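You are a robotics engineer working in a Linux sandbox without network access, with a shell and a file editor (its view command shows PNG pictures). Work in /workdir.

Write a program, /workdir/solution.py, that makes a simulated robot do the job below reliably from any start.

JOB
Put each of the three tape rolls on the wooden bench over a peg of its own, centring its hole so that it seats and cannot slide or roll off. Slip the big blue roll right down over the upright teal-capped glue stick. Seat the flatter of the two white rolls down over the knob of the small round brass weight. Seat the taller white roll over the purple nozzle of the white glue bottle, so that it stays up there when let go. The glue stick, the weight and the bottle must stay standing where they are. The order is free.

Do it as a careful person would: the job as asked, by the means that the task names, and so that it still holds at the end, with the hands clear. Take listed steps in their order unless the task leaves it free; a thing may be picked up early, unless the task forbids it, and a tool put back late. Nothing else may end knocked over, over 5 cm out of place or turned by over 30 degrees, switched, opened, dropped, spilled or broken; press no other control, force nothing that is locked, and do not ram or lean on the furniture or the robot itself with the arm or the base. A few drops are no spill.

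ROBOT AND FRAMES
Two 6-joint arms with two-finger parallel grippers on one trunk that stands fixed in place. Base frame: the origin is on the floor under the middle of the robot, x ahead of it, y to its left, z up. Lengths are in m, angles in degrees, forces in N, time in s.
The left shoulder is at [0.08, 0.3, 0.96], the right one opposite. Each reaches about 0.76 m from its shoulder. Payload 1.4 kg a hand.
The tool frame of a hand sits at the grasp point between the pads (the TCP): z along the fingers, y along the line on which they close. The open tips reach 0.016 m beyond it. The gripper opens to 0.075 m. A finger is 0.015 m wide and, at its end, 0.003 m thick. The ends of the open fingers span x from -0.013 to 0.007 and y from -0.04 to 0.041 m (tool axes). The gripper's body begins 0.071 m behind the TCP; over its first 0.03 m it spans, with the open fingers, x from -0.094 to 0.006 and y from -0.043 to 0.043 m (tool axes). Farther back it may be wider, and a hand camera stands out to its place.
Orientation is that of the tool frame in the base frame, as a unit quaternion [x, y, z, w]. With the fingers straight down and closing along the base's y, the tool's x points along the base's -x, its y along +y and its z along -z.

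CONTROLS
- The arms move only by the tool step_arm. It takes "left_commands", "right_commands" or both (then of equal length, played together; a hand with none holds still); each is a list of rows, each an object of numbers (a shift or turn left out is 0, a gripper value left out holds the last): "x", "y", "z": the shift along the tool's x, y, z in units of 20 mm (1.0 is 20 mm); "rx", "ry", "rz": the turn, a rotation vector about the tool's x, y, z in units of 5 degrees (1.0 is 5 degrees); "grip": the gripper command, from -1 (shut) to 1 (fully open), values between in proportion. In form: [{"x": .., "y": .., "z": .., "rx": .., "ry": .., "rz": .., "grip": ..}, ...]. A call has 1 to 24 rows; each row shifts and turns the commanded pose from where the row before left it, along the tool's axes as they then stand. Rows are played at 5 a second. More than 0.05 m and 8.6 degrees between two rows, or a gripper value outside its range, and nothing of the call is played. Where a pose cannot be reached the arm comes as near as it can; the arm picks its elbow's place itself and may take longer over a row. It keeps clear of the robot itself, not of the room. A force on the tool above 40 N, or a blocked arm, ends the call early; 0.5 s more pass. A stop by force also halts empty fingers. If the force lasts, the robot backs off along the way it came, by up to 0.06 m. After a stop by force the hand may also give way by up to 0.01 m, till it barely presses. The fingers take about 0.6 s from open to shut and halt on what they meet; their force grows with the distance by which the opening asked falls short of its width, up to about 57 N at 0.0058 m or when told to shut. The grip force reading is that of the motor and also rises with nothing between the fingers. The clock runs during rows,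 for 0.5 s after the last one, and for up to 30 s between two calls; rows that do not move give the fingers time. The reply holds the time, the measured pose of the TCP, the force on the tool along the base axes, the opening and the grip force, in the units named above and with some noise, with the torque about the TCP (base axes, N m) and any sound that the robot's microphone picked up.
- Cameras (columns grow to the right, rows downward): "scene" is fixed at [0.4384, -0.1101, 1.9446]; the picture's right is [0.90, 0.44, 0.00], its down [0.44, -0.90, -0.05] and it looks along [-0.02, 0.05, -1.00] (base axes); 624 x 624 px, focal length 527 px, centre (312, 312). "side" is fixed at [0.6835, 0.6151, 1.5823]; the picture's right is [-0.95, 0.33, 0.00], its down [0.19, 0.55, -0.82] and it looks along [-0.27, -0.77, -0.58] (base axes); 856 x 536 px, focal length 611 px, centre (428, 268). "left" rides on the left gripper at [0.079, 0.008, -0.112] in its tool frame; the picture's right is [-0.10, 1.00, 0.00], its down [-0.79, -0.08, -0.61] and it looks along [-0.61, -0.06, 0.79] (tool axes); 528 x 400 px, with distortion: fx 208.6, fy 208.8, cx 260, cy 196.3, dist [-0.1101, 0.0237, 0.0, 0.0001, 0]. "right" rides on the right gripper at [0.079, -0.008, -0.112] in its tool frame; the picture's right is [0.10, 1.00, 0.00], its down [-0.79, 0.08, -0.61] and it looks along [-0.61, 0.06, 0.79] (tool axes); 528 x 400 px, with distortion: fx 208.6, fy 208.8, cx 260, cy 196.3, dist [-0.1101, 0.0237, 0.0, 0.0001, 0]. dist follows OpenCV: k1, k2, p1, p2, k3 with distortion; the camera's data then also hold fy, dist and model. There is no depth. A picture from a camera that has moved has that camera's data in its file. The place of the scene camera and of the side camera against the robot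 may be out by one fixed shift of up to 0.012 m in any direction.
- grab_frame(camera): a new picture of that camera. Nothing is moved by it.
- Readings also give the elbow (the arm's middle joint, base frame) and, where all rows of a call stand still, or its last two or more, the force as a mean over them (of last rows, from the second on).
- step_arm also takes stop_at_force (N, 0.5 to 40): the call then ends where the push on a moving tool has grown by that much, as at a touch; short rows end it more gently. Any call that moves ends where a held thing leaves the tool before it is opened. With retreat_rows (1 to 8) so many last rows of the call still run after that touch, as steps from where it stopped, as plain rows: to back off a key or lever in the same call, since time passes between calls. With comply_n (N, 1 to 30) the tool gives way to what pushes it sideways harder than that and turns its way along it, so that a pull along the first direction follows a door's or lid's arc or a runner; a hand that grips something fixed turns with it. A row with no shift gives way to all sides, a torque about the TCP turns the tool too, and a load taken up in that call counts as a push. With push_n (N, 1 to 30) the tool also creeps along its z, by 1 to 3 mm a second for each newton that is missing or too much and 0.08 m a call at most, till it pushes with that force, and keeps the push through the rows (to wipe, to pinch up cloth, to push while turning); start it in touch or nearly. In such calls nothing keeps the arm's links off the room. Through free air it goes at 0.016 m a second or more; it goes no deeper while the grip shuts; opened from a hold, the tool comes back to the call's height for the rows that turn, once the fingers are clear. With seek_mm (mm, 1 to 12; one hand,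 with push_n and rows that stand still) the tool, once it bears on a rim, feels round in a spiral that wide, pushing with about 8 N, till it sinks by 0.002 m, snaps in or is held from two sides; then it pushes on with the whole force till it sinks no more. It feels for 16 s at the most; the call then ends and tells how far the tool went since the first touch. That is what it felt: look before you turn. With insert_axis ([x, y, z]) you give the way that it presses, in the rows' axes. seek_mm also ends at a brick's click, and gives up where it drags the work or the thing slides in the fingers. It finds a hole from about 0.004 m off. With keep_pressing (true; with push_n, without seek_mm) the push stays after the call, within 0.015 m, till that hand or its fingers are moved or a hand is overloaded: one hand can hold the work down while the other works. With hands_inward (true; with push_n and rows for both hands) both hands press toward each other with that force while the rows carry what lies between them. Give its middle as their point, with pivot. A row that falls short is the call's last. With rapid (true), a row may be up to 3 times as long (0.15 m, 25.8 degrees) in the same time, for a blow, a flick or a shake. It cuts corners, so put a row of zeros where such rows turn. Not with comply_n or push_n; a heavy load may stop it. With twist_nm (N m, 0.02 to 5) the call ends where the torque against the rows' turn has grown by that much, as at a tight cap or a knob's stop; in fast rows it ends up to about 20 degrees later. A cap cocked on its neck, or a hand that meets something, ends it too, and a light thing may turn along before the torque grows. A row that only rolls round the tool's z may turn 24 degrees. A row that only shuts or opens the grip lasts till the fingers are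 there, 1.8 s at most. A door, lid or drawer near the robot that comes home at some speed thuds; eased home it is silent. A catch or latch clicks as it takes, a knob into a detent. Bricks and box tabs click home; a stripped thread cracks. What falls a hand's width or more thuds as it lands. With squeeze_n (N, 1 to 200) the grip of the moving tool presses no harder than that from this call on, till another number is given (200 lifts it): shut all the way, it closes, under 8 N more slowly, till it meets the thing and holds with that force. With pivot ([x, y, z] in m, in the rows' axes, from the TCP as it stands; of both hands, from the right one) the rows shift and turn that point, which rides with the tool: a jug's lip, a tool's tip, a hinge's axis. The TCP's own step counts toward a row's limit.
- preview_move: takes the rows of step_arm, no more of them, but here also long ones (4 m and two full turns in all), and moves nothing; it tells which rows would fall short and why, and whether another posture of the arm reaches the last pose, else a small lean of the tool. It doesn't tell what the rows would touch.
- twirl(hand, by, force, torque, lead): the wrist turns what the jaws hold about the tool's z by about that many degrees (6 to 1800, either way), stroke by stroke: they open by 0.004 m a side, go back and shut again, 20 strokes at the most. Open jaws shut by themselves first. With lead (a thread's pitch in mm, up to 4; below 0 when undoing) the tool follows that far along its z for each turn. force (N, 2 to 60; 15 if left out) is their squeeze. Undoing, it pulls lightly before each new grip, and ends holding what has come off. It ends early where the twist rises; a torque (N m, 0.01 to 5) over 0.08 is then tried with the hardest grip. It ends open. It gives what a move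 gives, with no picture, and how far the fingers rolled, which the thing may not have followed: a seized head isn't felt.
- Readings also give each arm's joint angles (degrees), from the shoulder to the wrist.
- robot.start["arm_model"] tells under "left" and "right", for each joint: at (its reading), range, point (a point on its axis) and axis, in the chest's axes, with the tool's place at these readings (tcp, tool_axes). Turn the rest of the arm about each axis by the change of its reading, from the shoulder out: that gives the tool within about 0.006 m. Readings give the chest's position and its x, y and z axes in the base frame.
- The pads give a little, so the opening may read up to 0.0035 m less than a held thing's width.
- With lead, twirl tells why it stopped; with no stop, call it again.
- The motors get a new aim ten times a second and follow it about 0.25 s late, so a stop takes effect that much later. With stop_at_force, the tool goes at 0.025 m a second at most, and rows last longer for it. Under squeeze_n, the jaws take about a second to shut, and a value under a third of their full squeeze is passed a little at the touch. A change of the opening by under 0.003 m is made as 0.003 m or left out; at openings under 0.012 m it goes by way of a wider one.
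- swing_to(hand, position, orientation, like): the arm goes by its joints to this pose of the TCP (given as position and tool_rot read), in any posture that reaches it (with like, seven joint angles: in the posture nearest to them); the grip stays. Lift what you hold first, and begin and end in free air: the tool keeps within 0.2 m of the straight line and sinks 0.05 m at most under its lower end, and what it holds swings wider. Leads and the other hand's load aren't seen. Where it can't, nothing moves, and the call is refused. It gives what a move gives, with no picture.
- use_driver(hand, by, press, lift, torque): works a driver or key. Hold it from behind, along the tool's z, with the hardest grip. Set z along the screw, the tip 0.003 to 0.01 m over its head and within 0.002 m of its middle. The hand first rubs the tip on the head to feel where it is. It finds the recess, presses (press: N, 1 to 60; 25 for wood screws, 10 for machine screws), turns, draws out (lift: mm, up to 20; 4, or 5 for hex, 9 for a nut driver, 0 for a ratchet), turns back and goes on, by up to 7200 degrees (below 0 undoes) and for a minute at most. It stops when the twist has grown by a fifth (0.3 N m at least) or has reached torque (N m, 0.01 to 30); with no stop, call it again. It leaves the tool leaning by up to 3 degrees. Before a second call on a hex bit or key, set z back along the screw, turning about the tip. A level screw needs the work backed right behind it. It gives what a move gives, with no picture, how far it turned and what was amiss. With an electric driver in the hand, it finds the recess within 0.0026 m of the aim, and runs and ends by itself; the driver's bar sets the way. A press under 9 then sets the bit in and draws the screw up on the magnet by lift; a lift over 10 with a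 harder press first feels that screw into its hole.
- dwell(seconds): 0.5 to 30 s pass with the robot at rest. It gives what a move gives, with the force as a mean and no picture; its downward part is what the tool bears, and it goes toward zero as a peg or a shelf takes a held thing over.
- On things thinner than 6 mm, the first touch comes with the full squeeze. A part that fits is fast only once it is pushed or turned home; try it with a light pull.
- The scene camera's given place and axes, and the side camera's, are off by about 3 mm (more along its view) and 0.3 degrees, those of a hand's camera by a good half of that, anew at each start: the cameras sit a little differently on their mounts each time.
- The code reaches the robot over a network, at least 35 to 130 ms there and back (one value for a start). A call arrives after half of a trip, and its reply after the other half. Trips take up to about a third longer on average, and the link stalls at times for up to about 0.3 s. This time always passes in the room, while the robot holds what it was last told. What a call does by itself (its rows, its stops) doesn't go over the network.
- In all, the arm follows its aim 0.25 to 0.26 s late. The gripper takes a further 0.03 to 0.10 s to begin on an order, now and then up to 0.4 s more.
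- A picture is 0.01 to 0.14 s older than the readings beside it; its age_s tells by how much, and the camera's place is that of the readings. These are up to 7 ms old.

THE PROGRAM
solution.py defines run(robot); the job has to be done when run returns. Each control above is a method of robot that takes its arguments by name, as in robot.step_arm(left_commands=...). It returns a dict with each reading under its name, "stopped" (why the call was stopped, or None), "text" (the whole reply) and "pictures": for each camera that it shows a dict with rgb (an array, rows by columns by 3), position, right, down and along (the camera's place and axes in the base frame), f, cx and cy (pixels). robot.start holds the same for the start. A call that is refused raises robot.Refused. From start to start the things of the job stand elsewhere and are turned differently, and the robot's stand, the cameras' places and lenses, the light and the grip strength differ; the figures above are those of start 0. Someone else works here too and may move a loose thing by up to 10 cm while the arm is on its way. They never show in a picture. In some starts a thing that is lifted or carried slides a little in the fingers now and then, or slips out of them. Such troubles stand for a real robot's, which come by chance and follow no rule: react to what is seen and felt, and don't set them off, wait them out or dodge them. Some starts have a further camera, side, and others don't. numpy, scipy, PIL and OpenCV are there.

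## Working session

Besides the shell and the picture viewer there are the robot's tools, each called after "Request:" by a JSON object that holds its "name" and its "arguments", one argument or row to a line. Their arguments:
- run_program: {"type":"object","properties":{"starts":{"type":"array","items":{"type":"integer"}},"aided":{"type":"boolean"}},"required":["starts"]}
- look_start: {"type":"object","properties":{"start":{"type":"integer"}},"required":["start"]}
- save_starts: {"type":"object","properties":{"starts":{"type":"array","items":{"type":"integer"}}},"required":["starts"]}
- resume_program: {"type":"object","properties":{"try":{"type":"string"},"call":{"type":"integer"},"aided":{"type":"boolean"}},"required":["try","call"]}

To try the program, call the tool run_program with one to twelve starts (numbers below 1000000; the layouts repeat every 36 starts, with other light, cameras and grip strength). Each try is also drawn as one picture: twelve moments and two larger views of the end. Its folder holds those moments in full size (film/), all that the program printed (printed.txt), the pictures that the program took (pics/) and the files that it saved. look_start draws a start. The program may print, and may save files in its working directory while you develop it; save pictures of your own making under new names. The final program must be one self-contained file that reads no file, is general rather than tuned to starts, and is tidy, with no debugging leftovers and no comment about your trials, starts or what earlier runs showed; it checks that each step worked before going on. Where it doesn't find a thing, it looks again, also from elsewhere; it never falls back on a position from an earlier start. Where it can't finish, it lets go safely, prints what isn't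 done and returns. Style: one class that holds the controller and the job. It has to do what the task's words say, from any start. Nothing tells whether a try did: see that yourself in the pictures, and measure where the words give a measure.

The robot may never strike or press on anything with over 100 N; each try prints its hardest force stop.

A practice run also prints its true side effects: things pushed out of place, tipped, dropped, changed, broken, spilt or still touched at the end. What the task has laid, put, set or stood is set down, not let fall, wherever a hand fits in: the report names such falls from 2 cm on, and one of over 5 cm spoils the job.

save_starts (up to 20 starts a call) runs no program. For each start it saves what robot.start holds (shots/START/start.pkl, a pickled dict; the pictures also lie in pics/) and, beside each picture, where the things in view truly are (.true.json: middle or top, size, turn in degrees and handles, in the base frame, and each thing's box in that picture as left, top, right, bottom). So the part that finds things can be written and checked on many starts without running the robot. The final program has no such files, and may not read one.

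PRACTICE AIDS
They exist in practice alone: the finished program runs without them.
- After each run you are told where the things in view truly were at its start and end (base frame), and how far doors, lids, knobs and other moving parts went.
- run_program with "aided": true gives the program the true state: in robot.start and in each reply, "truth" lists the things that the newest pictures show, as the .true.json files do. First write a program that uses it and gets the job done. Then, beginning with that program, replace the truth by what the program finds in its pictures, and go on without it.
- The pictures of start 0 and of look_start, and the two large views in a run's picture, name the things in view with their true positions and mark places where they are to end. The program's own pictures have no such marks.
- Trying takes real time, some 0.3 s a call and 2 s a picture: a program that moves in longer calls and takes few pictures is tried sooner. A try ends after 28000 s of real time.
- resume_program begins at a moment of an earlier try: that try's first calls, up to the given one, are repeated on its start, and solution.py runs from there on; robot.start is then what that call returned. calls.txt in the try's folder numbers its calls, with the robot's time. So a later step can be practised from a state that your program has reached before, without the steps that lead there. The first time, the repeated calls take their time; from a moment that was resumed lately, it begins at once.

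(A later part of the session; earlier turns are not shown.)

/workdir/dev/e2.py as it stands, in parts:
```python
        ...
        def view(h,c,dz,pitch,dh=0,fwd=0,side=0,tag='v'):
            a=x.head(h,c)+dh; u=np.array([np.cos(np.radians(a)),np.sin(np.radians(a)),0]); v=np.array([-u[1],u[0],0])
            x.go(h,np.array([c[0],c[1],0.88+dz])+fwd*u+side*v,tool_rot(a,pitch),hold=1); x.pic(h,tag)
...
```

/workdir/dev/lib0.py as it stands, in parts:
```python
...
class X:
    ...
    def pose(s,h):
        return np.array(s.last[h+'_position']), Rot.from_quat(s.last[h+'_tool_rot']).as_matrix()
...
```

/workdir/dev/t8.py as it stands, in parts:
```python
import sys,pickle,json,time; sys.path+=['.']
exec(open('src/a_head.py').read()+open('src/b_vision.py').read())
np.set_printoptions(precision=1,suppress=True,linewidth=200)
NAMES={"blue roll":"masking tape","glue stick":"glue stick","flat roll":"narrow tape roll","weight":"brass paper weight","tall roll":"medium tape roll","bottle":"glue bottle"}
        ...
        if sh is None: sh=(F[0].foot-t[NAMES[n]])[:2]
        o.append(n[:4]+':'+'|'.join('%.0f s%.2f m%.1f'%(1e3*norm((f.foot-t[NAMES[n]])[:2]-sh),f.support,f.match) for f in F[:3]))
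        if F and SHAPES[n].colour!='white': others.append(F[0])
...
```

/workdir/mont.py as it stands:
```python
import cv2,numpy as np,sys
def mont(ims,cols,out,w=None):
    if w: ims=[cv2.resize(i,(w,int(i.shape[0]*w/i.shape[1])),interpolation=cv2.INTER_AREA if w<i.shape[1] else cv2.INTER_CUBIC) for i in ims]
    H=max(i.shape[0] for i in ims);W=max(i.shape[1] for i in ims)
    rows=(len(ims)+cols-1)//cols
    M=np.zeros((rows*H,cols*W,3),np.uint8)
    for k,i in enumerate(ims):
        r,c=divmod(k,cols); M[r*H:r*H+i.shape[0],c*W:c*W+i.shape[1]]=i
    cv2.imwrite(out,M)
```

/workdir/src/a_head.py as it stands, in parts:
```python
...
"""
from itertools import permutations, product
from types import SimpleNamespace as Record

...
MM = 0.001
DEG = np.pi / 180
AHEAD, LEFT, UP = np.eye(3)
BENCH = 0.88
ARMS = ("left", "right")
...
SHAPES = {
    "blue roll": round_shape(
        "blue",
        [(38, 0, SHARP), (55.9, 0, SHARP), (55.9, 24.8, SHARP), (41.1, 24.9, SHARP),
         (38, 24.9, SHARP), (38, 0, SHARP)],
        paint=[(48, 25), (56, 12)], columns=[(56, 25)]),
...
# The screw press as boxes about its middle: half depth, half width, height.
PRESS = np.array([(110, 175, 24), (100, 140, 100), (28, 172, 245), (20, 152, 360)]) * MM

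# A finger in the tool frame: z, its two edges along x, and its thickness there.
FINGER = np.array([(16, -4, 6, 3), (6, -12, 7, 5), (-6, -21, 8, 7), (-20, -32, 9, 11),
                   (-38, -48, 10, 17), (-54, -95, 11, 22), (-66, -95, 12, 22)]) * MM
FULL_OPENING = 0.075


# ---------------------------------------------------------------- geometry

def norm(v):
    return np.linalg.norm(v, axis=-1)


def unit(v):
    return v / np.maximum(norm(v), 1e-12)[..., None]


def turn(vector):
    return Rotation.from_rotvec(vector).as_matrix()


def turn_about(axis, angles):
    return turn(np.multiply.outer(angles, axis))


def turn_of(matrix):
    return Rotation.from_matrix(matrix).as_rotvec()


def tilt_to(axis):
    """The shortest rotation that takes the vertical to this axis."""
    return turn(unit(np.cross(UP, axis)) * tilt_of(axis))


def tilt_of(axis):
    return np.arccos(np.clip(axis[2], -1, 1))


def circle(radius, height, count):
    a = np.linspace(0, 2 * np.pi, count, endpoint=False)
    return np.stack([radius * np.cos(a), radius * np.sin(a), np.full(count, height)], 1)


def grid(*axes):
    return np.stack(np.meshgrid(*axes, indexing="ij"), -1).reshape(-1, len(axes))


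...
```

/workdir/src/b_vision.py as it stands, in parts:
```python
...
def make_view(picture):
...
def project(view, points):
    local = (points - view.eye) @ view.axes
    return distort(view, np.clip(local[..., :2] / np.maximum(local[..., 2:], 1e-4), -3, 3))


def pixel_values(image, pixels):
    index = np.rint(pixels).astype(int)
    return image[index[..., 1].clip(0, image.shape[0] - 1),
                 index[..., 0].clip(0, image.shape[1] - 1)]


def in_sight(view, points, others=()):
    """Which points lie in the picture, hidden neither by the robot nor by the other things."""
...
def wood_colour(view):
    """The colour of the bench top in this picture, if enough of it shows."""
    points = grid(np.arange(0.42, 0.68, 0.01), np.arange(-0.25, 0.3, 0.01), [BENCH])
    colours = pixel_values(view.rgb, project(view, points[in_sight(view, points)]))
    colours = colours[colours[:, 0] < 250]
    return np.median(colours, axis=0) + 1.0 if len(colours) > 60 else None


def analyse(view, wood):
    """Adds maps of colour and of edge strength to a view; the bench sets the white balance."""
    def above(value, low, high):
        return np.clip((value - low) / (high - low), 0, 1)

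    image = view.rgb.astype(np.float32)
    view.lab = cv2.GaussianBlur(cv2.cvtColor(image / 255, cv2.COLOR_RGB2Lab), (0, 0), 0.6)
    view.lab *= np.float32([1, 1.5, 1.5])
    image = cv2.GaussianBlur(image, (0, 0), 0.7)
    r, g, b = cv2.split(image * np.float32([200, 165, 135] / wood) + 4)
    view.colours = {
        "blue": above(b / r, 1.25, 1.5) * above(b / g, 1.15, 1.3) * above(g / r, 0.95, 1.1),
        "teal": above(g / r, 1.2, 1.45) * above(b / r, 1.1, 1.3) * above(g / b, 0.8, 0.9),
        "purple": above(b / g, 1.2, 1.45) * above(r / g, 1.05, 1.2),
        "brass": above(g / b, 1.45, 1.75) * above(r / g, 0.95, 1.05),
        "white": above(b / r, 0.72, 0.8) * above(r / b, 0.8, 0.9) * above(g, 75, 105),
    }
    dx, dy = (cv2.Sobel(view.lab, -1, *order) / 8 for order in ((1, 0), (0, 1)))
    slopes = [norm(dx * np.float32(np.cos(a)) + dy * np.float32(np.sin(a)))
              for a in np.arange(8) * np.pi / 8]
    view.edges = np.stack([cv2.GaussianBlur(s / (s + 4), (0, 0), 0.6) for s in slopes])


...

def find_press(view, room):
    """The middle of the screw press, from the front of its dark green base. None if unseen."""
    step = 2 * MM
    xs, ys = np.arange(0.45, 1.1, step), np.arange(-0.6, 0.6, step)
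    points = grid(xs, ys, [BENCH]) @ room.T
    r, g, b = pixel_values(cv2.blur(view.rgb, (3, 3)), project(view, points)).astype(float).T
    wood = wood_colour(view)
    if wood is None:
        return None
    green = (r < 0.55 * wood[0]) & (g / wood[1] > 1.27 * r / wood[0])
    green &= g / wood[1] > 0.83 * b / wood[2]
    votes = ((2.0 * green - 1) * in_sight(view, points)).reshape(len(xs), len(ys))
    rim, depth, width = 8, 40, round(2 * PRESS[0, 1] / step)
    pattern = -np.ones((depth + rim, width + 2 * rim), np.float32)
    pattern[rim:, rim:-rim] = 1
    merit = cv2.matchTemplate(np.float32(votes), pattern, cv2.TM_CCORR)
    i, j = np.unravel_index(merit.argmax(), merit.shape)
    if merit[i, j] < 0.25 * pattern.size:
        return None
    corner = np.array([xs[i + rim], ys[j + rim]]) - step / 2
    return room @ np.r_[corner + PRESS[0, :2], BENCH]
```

View /workdir/v/a.png

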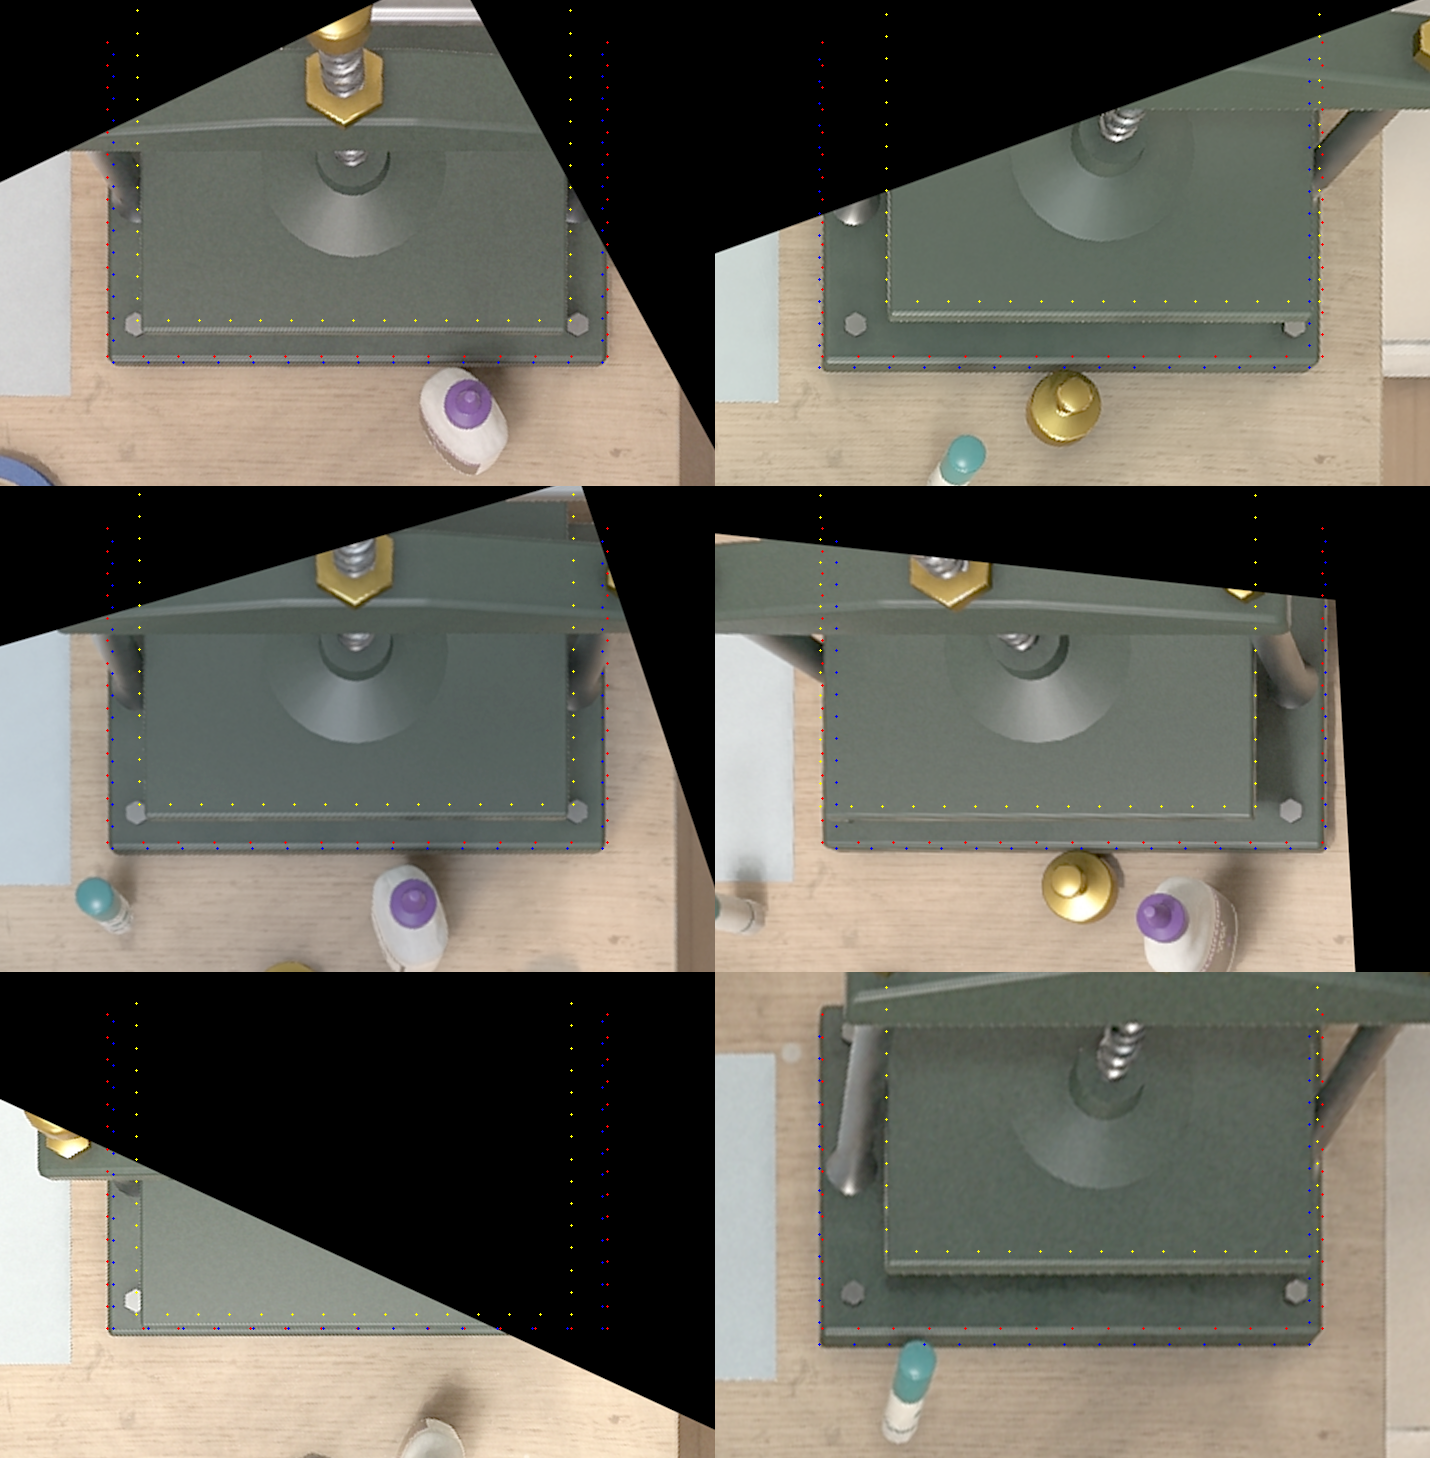

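```bash
cd /workdir; python3 - <<'E'
p='src/b_vision.py'; s=open(p).read()
a=s.index('def find_press')
s=s[:a]+'''def find_press(view, room):
    """The middle of the screw press, from the front of its dark green base. None if unseen."""
    step = 2 * MM
    xs, ys = np.arange(0.45, 1.1, step), np.arange(-0.6, 0.6, step)
    points = grid(xs, ys, [BENCH]) @ room.T
    seen = in_sight(view, points).reshape(len(xs), len(ys))
    pixels = project(view, points).reshape(len(xs), len(ys), 2)
    green = np.float32((2 * pixel_values(view.colours["green"], pixels) - 1) * seen)
    light = np.where(seen, np.log(pixel_values(view.lab, pixels)[..., 0] + 40), np.nan)
    ahead, across = np.float32(np.nan_to_num(np.gradient(light)))
    area = np.ones((40, round(2 * PRESS[0, 1] / step) + 1), np.float32)
    front, sides = np.zeros_like(area), np.zeros_like(area)
    front[0], sides[:, 0], sides[:, -1] = -100, -100, 100
    merit = sum(cv2.matchTemplate(image, pattern, cv2.TM_CCORR)
                for image, pattern in ((green, area), (ahead, front), (across, sides)))
    i, j = np.unravel_index(merit.argmax(), merit.shape)
    if merit[i, j] < 0.3 * area.size:
        return None
    return room @ [xs[i] + PRESS[0, 0], ys[j] + PRESS[0, 1], BENCH]
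'''
s=s.replace('''        "white": above(b / r, 0.72''','''        "green": above(g / r, 1.15, 1.25) * above(g / b, 0.8, 0.88) * above(-r, -135, -115),
        "white": above(b / r, 0.72''')
open(p,'w').write(s)
p='dev/t8.py'; s=open(p).read()
s=s.replace("""o.append(n[:4]+':'+'|'.join('%.0f s%.2f m%.1f'%(1e3*norm((f.foot-t[NAMES[n]])[:2]-sh),f.support,f.match) for f in F[:3]))""",
"""if not F or norm((F[0].foot-t[NAMES[n]])[:2]-sh)>.005 or F[0].support<.75 or F[0].match<.7 or len(F)>1+(SHAPES[n].colour=='white'): o.append(n[:4]+':'+'|'.join('%.0f s%.2f m%.1f'%(1e3*norm((f.foot-t[NAMES[n]])[:2]-sh),f.support,f.match) for f in F[:3]))""")
open(p,'w').write(s)
E
cat > dev/t10.py <<'E'
import sys,pickle,json,time; sys.path+=['.']
exec(open('src/a_head.py').read()+open('src/b_vision.py').read())
np.set_printoptions(precision=2,suppress=True,linewidth=200)
O=[]
for s in range(40):
    d=pickle.load(open(f'shots/{s}/start.pkl','rb'))
    t={x['name']:np.array(x['centre']) for x in json.load(open(f'shots/{s}/pics/000_scene.true.json'))['things']}
    v=make_view(d['pictures']['scene']); w=wood_colour(v)
    c=np.r_[t['light pad'][:2]+[.21,-.6],BENCH]
    P=grid(np.arange(-.1,-.03,.004),np.arange(-.16,.16,.004),[0])+c; P=P[in_sight(v,P)]
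    r,g,b=np.median(pixel_values(v.rgb,project(v,P)),0)*([200,165,135]/w)+4
    O.append([r,g/r,g/b,len(P)])
print(np.percentile(O,[0,10,50,90,100],axis=0))
E
python3 dev/t10.py
```

```text
[[  47.17    1.03    1.09  656.  ]
 [  54.92    1.08    1.12 1440.  ]
 [  60.98    1.11    1.14 1440.  ]
 [  72.59    1.14    1.17 1440.  ]
 [  89.96    1.17    1.18 1440.  ]]
```

```bash
cd /workdir; sed -i 's|"green": above(g / r, 1.15, 1.25) \* above(g / b, 0.8, 0.88) \* above(-r, -135, -115),|"green": above(g / r, 0.95, 1.03) * above(g / b, 1.0, 1.08) * above(-r, -140, -115),|' src/b_vision.py; python3 dev/t8.py
```

```text
0 0.2 [-4.  4.] 
1 -0.1 [-3.  5.] flat:207 s1.00 m1.0|2 s.86 m1.0
2 -0.2 [-5.  2.] 
3 -0.1 [ 5. -7.] 
4 -0.1 [-5.  6.] tall:2 s.73 m1.0|238 s.68 m1.0
5 -0.1 [-2.  5.] 
6 0.0 [3. 7.] flat:110 s.94 m1.0|2 s.86 m1.0
7 0.1 [-4.  7.] 
8 -0.1 [-4.  5.] 
9 0.0 [-1.  4.] 
10 0.2 [-2.  4.] weig:1 s.69 m.8 tall:180 s.88 m1.0|1 s.77 m1.0
11 0.3 [-3.  8.] weig:2 s.75 m.9
12 0.1 [-2. -4.] 
13 0.0 [15.  4.] 
14 -0.2 [-1.  4.] 
15 0.1 [-1.  4.] tall:180 s.90 m1.0|2 s.88 m1.0
16 -0.2 [-1. -2.] 
17 -0.1 [-2.  2.] 
18 -0.3 [60. -1.] 
19 -0.2 [-3. 10.] weig:1 s.68 m.8
20 0.1 [-0.  0.] 
21 -0.5 [-6. -1.] 
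22 -0.2 [-4.  2.] 
23 0.1 [-3.  3.] 
24 0.1 [-1.  3.] 
25 -0.2 [12.  3.] 
26 0.1 [3. 4.] glue:5 s.96 m.9
27 0.2 [ -4. -10.] 
28 0.0 [-3. -4.] tall:242 s.90 m1.0|1 s.86 m1.0
29 0.1 [-1. -0.] 
30 -0.1 [-3. -5.] 
31 0.1 [-2. -1.] glue:1 s.71 m1.0
32 0.3 [-2.  2.] 
33 -0.2 [-3.  7.] weig:0 s.73 m.9
34 0.1 [-5.  5.] tall:0 s.74 m1.0|177 s.67 m1.0
35 0.1 [ 2. -2.] 
36 0.0 [-3. -1.] 
37 -0.1 [77.  3.] 
38 0.0 [7. 3.] tall:106 s.90 m1.0|0 s.84 m1.0
39 0.1 [-2.  1.] 
1.2886378765106201
```

```bash
cd /workdir; cat > dev/t10.py <<'E'
import sys,pickle,json,time; sys.path+=['.']
from mont import *
exec(open('src/a_head.py').read()+open('src/b_vision.py').read())
ims=[]
for s in (13,18,37):
    d=pickle.load(open(f'shots/{s}/start.pkl','rb'))
    t={x['name']:np.array(x['centre']) for x in json.load(open(f'shots/{s}/pics/000_scene.true.json'))['things']}
    v=make_view(d['pictures']['scene']); w=wood_colour(v); analyse(v,w)
    c=np.r_[t['light pad'][:2]+[.21,-.6],BENCH]
    xs,ys=np.arange(-.2,.05,.001),np.arange(-.22,.22,.001)
    P=np.float32(project(v,grid(xs[::-1],ys[::-1],[0.0])+c)).reshape(len(xs),len(ys),2)
    ims+=[cv2.remap(v.rgb,P,None,1)[...,::-1],np.dstack([np.uint8(255*cv2.remap(v.colours['green'],P,None,1))]*3)]
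mont(ims[::2]+ims[1::2],3,'v/a.png')
E
python3 dev/t10.py
```

```text
(no output)
```

View /workdir/v/a.png

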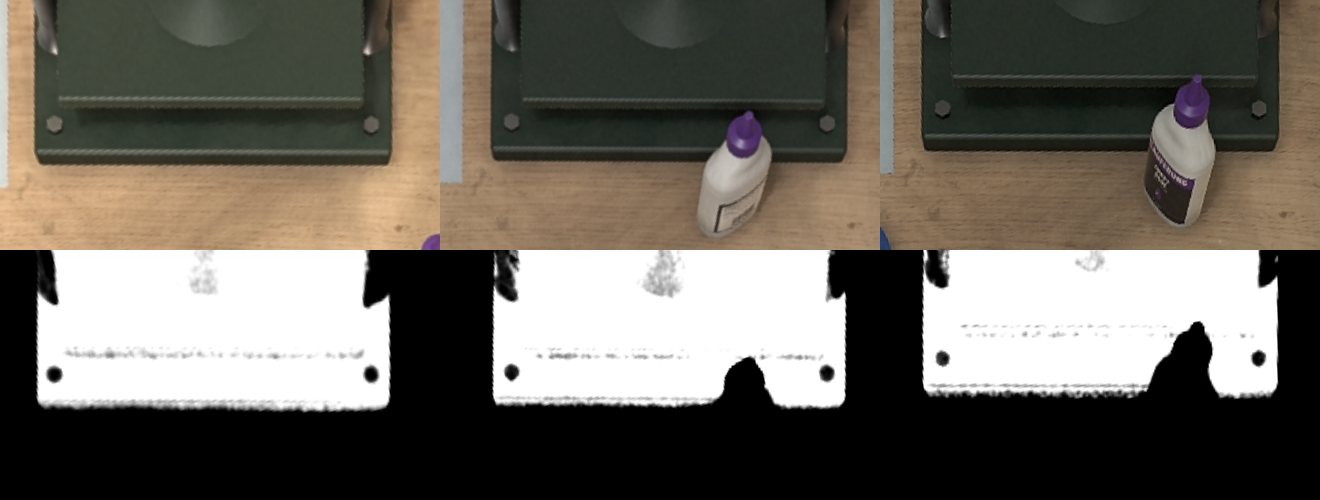

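```bash
cd /workdir; python3 - <<'E'
p='src/b_vision.py'; s=open(p).read()
s=s.replace('''    area = np.ones((40, round(2 * PRESS[0, 1] / step) + 1), np.float32)
    front, sides = np.zeros_like(area), np.zeros_like(area)
    front[0], sides[:, 0], sides[:, -1] = -100, -100, 100
''','''    rim = 15
    area, front, sides = np.zeros((3, rim + 35, round(2 * PRESS[0, 1] / step) + 1), np.float32)
    area[:rim], area[rim:], front[rim], sides[rim:, 0], sides[rim:, -1] = -1, 1, -100, -100, 100
''').replace("xs[i] + PRESS[0, 0]","xs[i + rim] + PRESS[0, 0]")
open(p,'w').write(s)
E
python3 dev/t8.py | cut -d']' -f1 | cut -d' ' -f1,3- | tr '\n' ']'
```

```text
0 [-4.  4.]1 [-3.  5.]2 [-5.  2.]3 [-5. -1.]4 [-5.  6.]5 [-2.  5.]6 [3. 7.]7 [-4.  7.]8 [-4.  5.]9 [-1.  4.]10 [-2.  4.]11 [-3.  8.]12 [-2. -2.]13 [-1.  4.]14 [-1.  4.]15 [-1.  4.]16 [-1. -2.]17 [-2.  2.]18 [-4. -0.]19 [-3. 10.]20 [-0.  0.]21 [-6. -1.]22 [-4.  2.]23 [-3.  3.]24 [-1.  3.]25 [-2.  3.]26 [3. 4.]27 [ -4. -10.]28 [-3. -4.]29 [-1. -0.]30 [-3. -5.]31 [-2. -1.]32 [-2.  2.]33 [-3.  7.]34 [-5.  5.]35 [ 2. -2.]36 [-3. -1.]37 [-1.  1.]38 [-1.  3.]39 [-2.  1.]1.2096261978149414]
```

```bash
cd /workdir; python3 - <<'E'
p='src/a_head.py'; s=open(p).read()
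s=s.replace('''from itertools import permutations, product
''','''from functools import lru_cache
from itertools import permutations, product
''')
s=s.replace('''PRESS = np.array([(110, 175, 24), (100, 140, 100), (28, 172, 245), (20, 152, 360)]) * MM
''','''PRESS = np.array([(112, 175, 24), (103, 140, 100), (28, 172, 245), (20, 152, 360)]) * MM
''')
s=s.replace('''FULL_OPENING = 0.075
''','''FULL_OPENING = 0.075
PAD = np.array([1, 0, 10]) * MM
SQUEEZE = 25

# How each roll is handled. width: what the fingers close on; beside: how far that is from its
# axis; tip: height of the fingertips over its underside; approach, release: the openings;
# seat: its height on the peg; ledge: radius of what it rests on; play: room round the peg.
HANDLING = {
    name: Record(**dict(zip(("width", "beside", "tip", "approach", "release", "seat", "ledge",
                             "play"), np.array(values) * MM)))
    for name, values in {"blue roll": (18, 47, 5, 40, 26, 0, 56, 25),
                         "flat roll": (52, 0, 2, 70, 66, 21, 13, 0.6),
                         "tall roll": (50, 0, 5, 70, 66, 148.5, 14, 5)}.items()}

SHOULDER = {"left": np.array([0.06, 0.3, 0.96]), "right": np.array([0.06, -0.3, 0.96])}
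JOINT_AXES = (UP, LEFT, LEFT, LEFT, AHEAD, UP)
LINKS = np.array([(20, 0, 0), (0, 0, 264), (0, 0, 252.24), (0, 0, 74), (0, 0, 0),
                  (44, 0, 166.3)]) * MM
JOINT_LIMITS = np.array([(-140, 140), (-86, 116), (9, 159), (-72, 99), (-86, 86),
                         (-116, 116)]) * DEG
JOINT_SLACK = np.array([0.28, 0.8, 0.6, 0.6, 0.3, 0.3]) * DEG

# What the filter estimates, with the standard deviations that it starts from.
CAMERA_ERRORS = {"shift": [8 * MM] * 3, "turn": [0.3 * DEG] * 3}
ARM_ERRORS = {"shift": [1.5 * MM] * 3, "turn": [0.25 * DEG] * 3, "base": [10 * MM] * 3,
              "joints": np.array([0.7, 0.9, 0.9, 3.5, 2.5, 2.5]) * DEG,
              "sag": np.array([0, 2, 2, 4, 0, 0]) * DEG,
              "wobble": np.array([0.1, 0.1, 0.2, 0.2, 0.15, 0.15]) * DEG, "drift": [0.5 * MM] * 3}
''')
s=s.replace('''def turn(vector):
    return Rotation.from_rotvec(vector).as_matrix()
''','''def turn(vector):
    matrices = Rotation.from_rotvec(np.reshape(vector, (-1, 3))).as_matrix()
    return matrices.reshape(*np.shape(vector), 3)
''')
s=s.replace('''def circle(radius''','''def pose(position=(0, 0, 0), rotation=np.eye(3)):
    shape = np.broadcast_shapes(np.shape(position)[:-1], np.shape(rotation)[:-2])
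    frames = np.tile(np.eye(4), (*shape, 1, 1))
    frames[..., :3, :3], frames[..., :3, 3] = rotation, position
    return frames


def swivel(axis, angles):
    return pose(rotation=turn_about(axis, angles))


def transform(frames, points):
    return points @ np.swapaxes(frames[..., :3, :3], -1, -2) + frames[..., None, :3, 3]


def straight_path(start, end, stride):
    """Poses from start to end, at most a stride apart and closer together near the ends."""
    shift, twist = (end - start)[:3, 3], turn_of(end[:3, :3] @ start[:3, :3].T)
    count = int(1.5 * max(norm(shift) / stride, norm(twist) / (5 * DEG))) + 1
    share = np.arange(1, count + 1)[:, None] / count
    share = share * share * (3 - 2 * share)
    return pose(start[:3, 3] + share * shift, turn(share * twist) @ start[:3, :3])


def circle(radius''')
open(p,'w').write(s)
E
cat > src/c_arm.py <<'E'
# ---------------------------------------------------------------- arms

def link_frames(arm, joints):
    """The frame at the end of each link; the last is the tool's."""
    frames = [pose(SHOULDER[arm])]
    for i, (axis, link) in enumerate(zip(JOINT_AXES, LINKS)):
        frames.append(frames[-1] @ swivel(axis, joints[..., i]) @ pose(link))
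    return np.stack(frames[1:])


def solve_joints(arm, tool):
    """The joint angles for a tool pose, elbow up. Out of reach, the elbow comes out straight."""
    wrist = tool[..., :3, 3] - tool[..., :3, :3] @ LINKS[5] - SHOULDER[arm]
    yaw = np.arctan2(wrist[..., 1], wrist[..., 0])
    local = turn_about(UP, -yaw) @ tool[..., :3, :3]
    slope = np.arctan2(local[..., 0, 2], local[..., 2, 2]) % (2 * np.pi)
    offset, upper, fore, last = norm(LINKS[:4])
    out = norm(wrist[..., :2]) - offset - last * np.sin(slope)
    up = wrist[..., 2] - last * np.cos(slope)
    cosine = (out ** 2 + up ** 2 - upper ** 2 - fore ** 2) / (2 * upper * fore)
    elbow = np.arccos(np.clip(cosine, -1, 1))
    shoulder = np.arctan2(out, up) - np.arctan2(fore * np.sin(elbow), upper + fore * np.cos(elbow))
    return np.stack([yaw, shoulder, elbow, slope - shoulder - elbow,
                     -np.arcsin(np.clip(local[..., 1, 2], -1, 1)),
                     np.arctan2(local[..., 1, 0], local[..., 1, 1])], -1)


def joint_margins(joints):
    return np.minimum(joints - JOINT_LIMITS[:, 0], JOINT_LIMITS[:, 1] - joints)


def overhangs(arm, joints):
    """How far out the tool is from each joint: the joints sag in proportion."""
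    ends = link_frames(arm, joints)[..., :2, 3]
    return np.moveaxis(norm(np.roll(ends, 1, axis=0) - ends[-1]), 0, -1)


def hand_parts(opening, mount):
    """The hand as a list of convex parts in the tool frame, each as points with a radius."""
    finger = np.array([(x, opening / 2 + y, z)
                       for z, far, near, thickness in np.r_[FINGER, (FINGER[1:] + FINGER[:-1]) / 2]
                       for x in np.linspace(far, near, int((near - far) / 0.014) + 2)
                       for y in (0, thickness)])
    body = grid(np.linspace(-94, 6, 8), np.linspace(-43, 43, 7), [-71, -88]) * MM
    motor = np.linspace((-44, 0, -110), (-44, 0, -170), 4) * MM
    camera = np.linspace(mount[:3, 3] - 12 * MM * mount[:3, 2], motor[1], 6)
    return [(finger, 0), (finger * [1, -1, 1], 0), (body, 0), (motor, 0.034), (camera, 0.019)]


def arm_parts(frames, opening, mount):
    """The whole arm as such parts, given the frames of its links."""
    upper = np.linspace(-LINKS[1], 0, 7)
    fore = np.linspace(-LINKS[2] - 0.04 * AHEAD, 0, 7)
    wrist = np.array([(0, 0, -74), (0, 0, -37), (0, 0, 0), (-60, 0, 0), (-55, 0, -50)]) * MM
    links = [(1, upper, 0.045), (2, fore, 0.045), (3, wrist, 0.04)]
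    links += [(5, points, radius) for points, radius in hand_parts(opening, mount)]
    return [(transform(frames[i], points), radius) for i, points, radius in links]


def rim_points(name):
    shape = SHAPES[name]
    return np.r_[circle(shape.radius, 0, 24), circle(shape.radius, shape.height, 24)]


def clearances(parts, things, press):
    """The gap of each part to the bench, to the press and to each thing: [..., part, obstacle]."""
    def gap(side, top):
        inside = np.minimum(np.maximum(side, top), 0)
        return (np.hypot(np.maximum(side, 0), np.maximum(top, 0)) + inside).min(-1)

    table = []
    for points, radius in parts:
        x, y, z = np.moveaxis(np.float32(points), -1, 0)
        u, v, _ = np.abs(np.moveaxis(np.float32(transform(np.linalg.inv(press), points)), -1, 0))
        gaps = [z.min(-1) - BENCH,
                np.min([gap(np.maximum(u - a, v - b), z - BENCH - h) for a, b, h in PRESS], 0)]
        for thing in things:
            out = np.hypot(x - thing.foot[0], y - thing.foot[1])
            base = thing.foot[2] + thing.shape.radius * np.sin(tilt_of(thing.axis))
            gaps.append(np.min([gap(out - r, z - base - h) for r, h in thing.shape.columns], 0))
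        table.append(np.stack(gaps, -1) - radius)
    return np.stack(table, -2)


def crowding(gaps):
    """A cost that grows as parts come near to obstacles."""
    return 6 * np.exp(np.minimum(-gaps / (4 * MM), 20)).sum((-1, -2))


def grasps_of(roll, pitches, side):
    """Tool poses in the roll's frame, with the fingers pitched forward from straight down."""
    handling, frames = HANDLING[roll], swivel(LEFT, np.pi - pitches)
    tip = frames[:, 2, :3] @ ([FINGER[0, 2], 0, FINGER[0, 0]] - PAD)
    pads = side * handling.beside * LEFT + np.outer(handling.tip - tip, UP)
    return pose(pads) @ frames @ pose(-PAD)


def cover(view, parts, margin):
    """Marks the pixels that these parts of the robot may take up."""
    for points, radius in parts:
        depth = (points - view.eye) @ view.axes[:, 2]
        ahead = depth > radius + 0.02
        if ahead.any():
            hull = cv2.convexHull(np.int32(np.rint(project(view, points[ahead]))))
            width = 2 * (radius + margin) * view.focal[0] / depth[ahead].mean()
            cv2.fillConvexPoly(view.covered, hull, 1)
            cv2.polylines(view.covered, [hull], True, 1, int(width) + 1)
E
cat > dev/t12.py <<'E'
import sys,pickle,json,time; sys.path+=['.']
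from mont import *
exec(open('src/a_head.py').read()+open('src/b_vision.py').read()+open('src/c_arm.py').read())
np.set_printoptions(precision=2,suppress=True,linewidth=200)
L=pickle.load(open('runs/004_start0/log.pkl','rb'))
def tool(r,a): return pose(r[a+'_position'],Rotation.from_quat(r[a+'_tool_rot']).as_matrix())
r=L[0][1]
mount={}
for a in ARMS:
    v=make_view(r['pictures'][a]); mount[a]=np.linalg.inv(tool(r,a))@pose(v.eye,v.axes)
    q=solve_joints(a,tool(r,a)); print(q/DEG,r[a+'_joint angles'],abs(link_frames(a,q)[-1]-tool(r,a)).max())
ims=[];k=0
for tag,x in L:
    if 'left_position' in x: r=x
    if tag=='g':
        k+=1
        if k not in (1,3,4,10,18,27): continue
        (c,p),=x['pictures'].items(); v=make_view(p)
        for a in ARMS:
            P=arm_parts(link_frames(a,solve_joints(a,tool(r,a))),r[a+'_gripper_width'],mount[a])
            cover(v,P if a!=c else P[3:7],0)
        im=v.rgb[...,::-1].copy(); cs,_=cv2.findContours(v.covered,cv2.RETR_LIST,cv2.CHAIN_APPROX_NONE); cv2.drawContours(im,cs,-1,(0,0,255),1); ims.append(im)
mont(ims,3,'v/a.png',528)
E
python3 dev/t12.py
```

```text
[  0.26   7.87 104.48  67.42   0.34   0.26] [-0.2, 7.9, 0.0, 118.2, 53.7, 89.7, -0.2] 2.220446049250313e-16
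[  0.25   7.85 104.53  67.06   0.46  -0.21] [0.2, 7.8, 0.0, 118.3, 53.3, 90.4, -0.3] 2.220446049250313e-16
```

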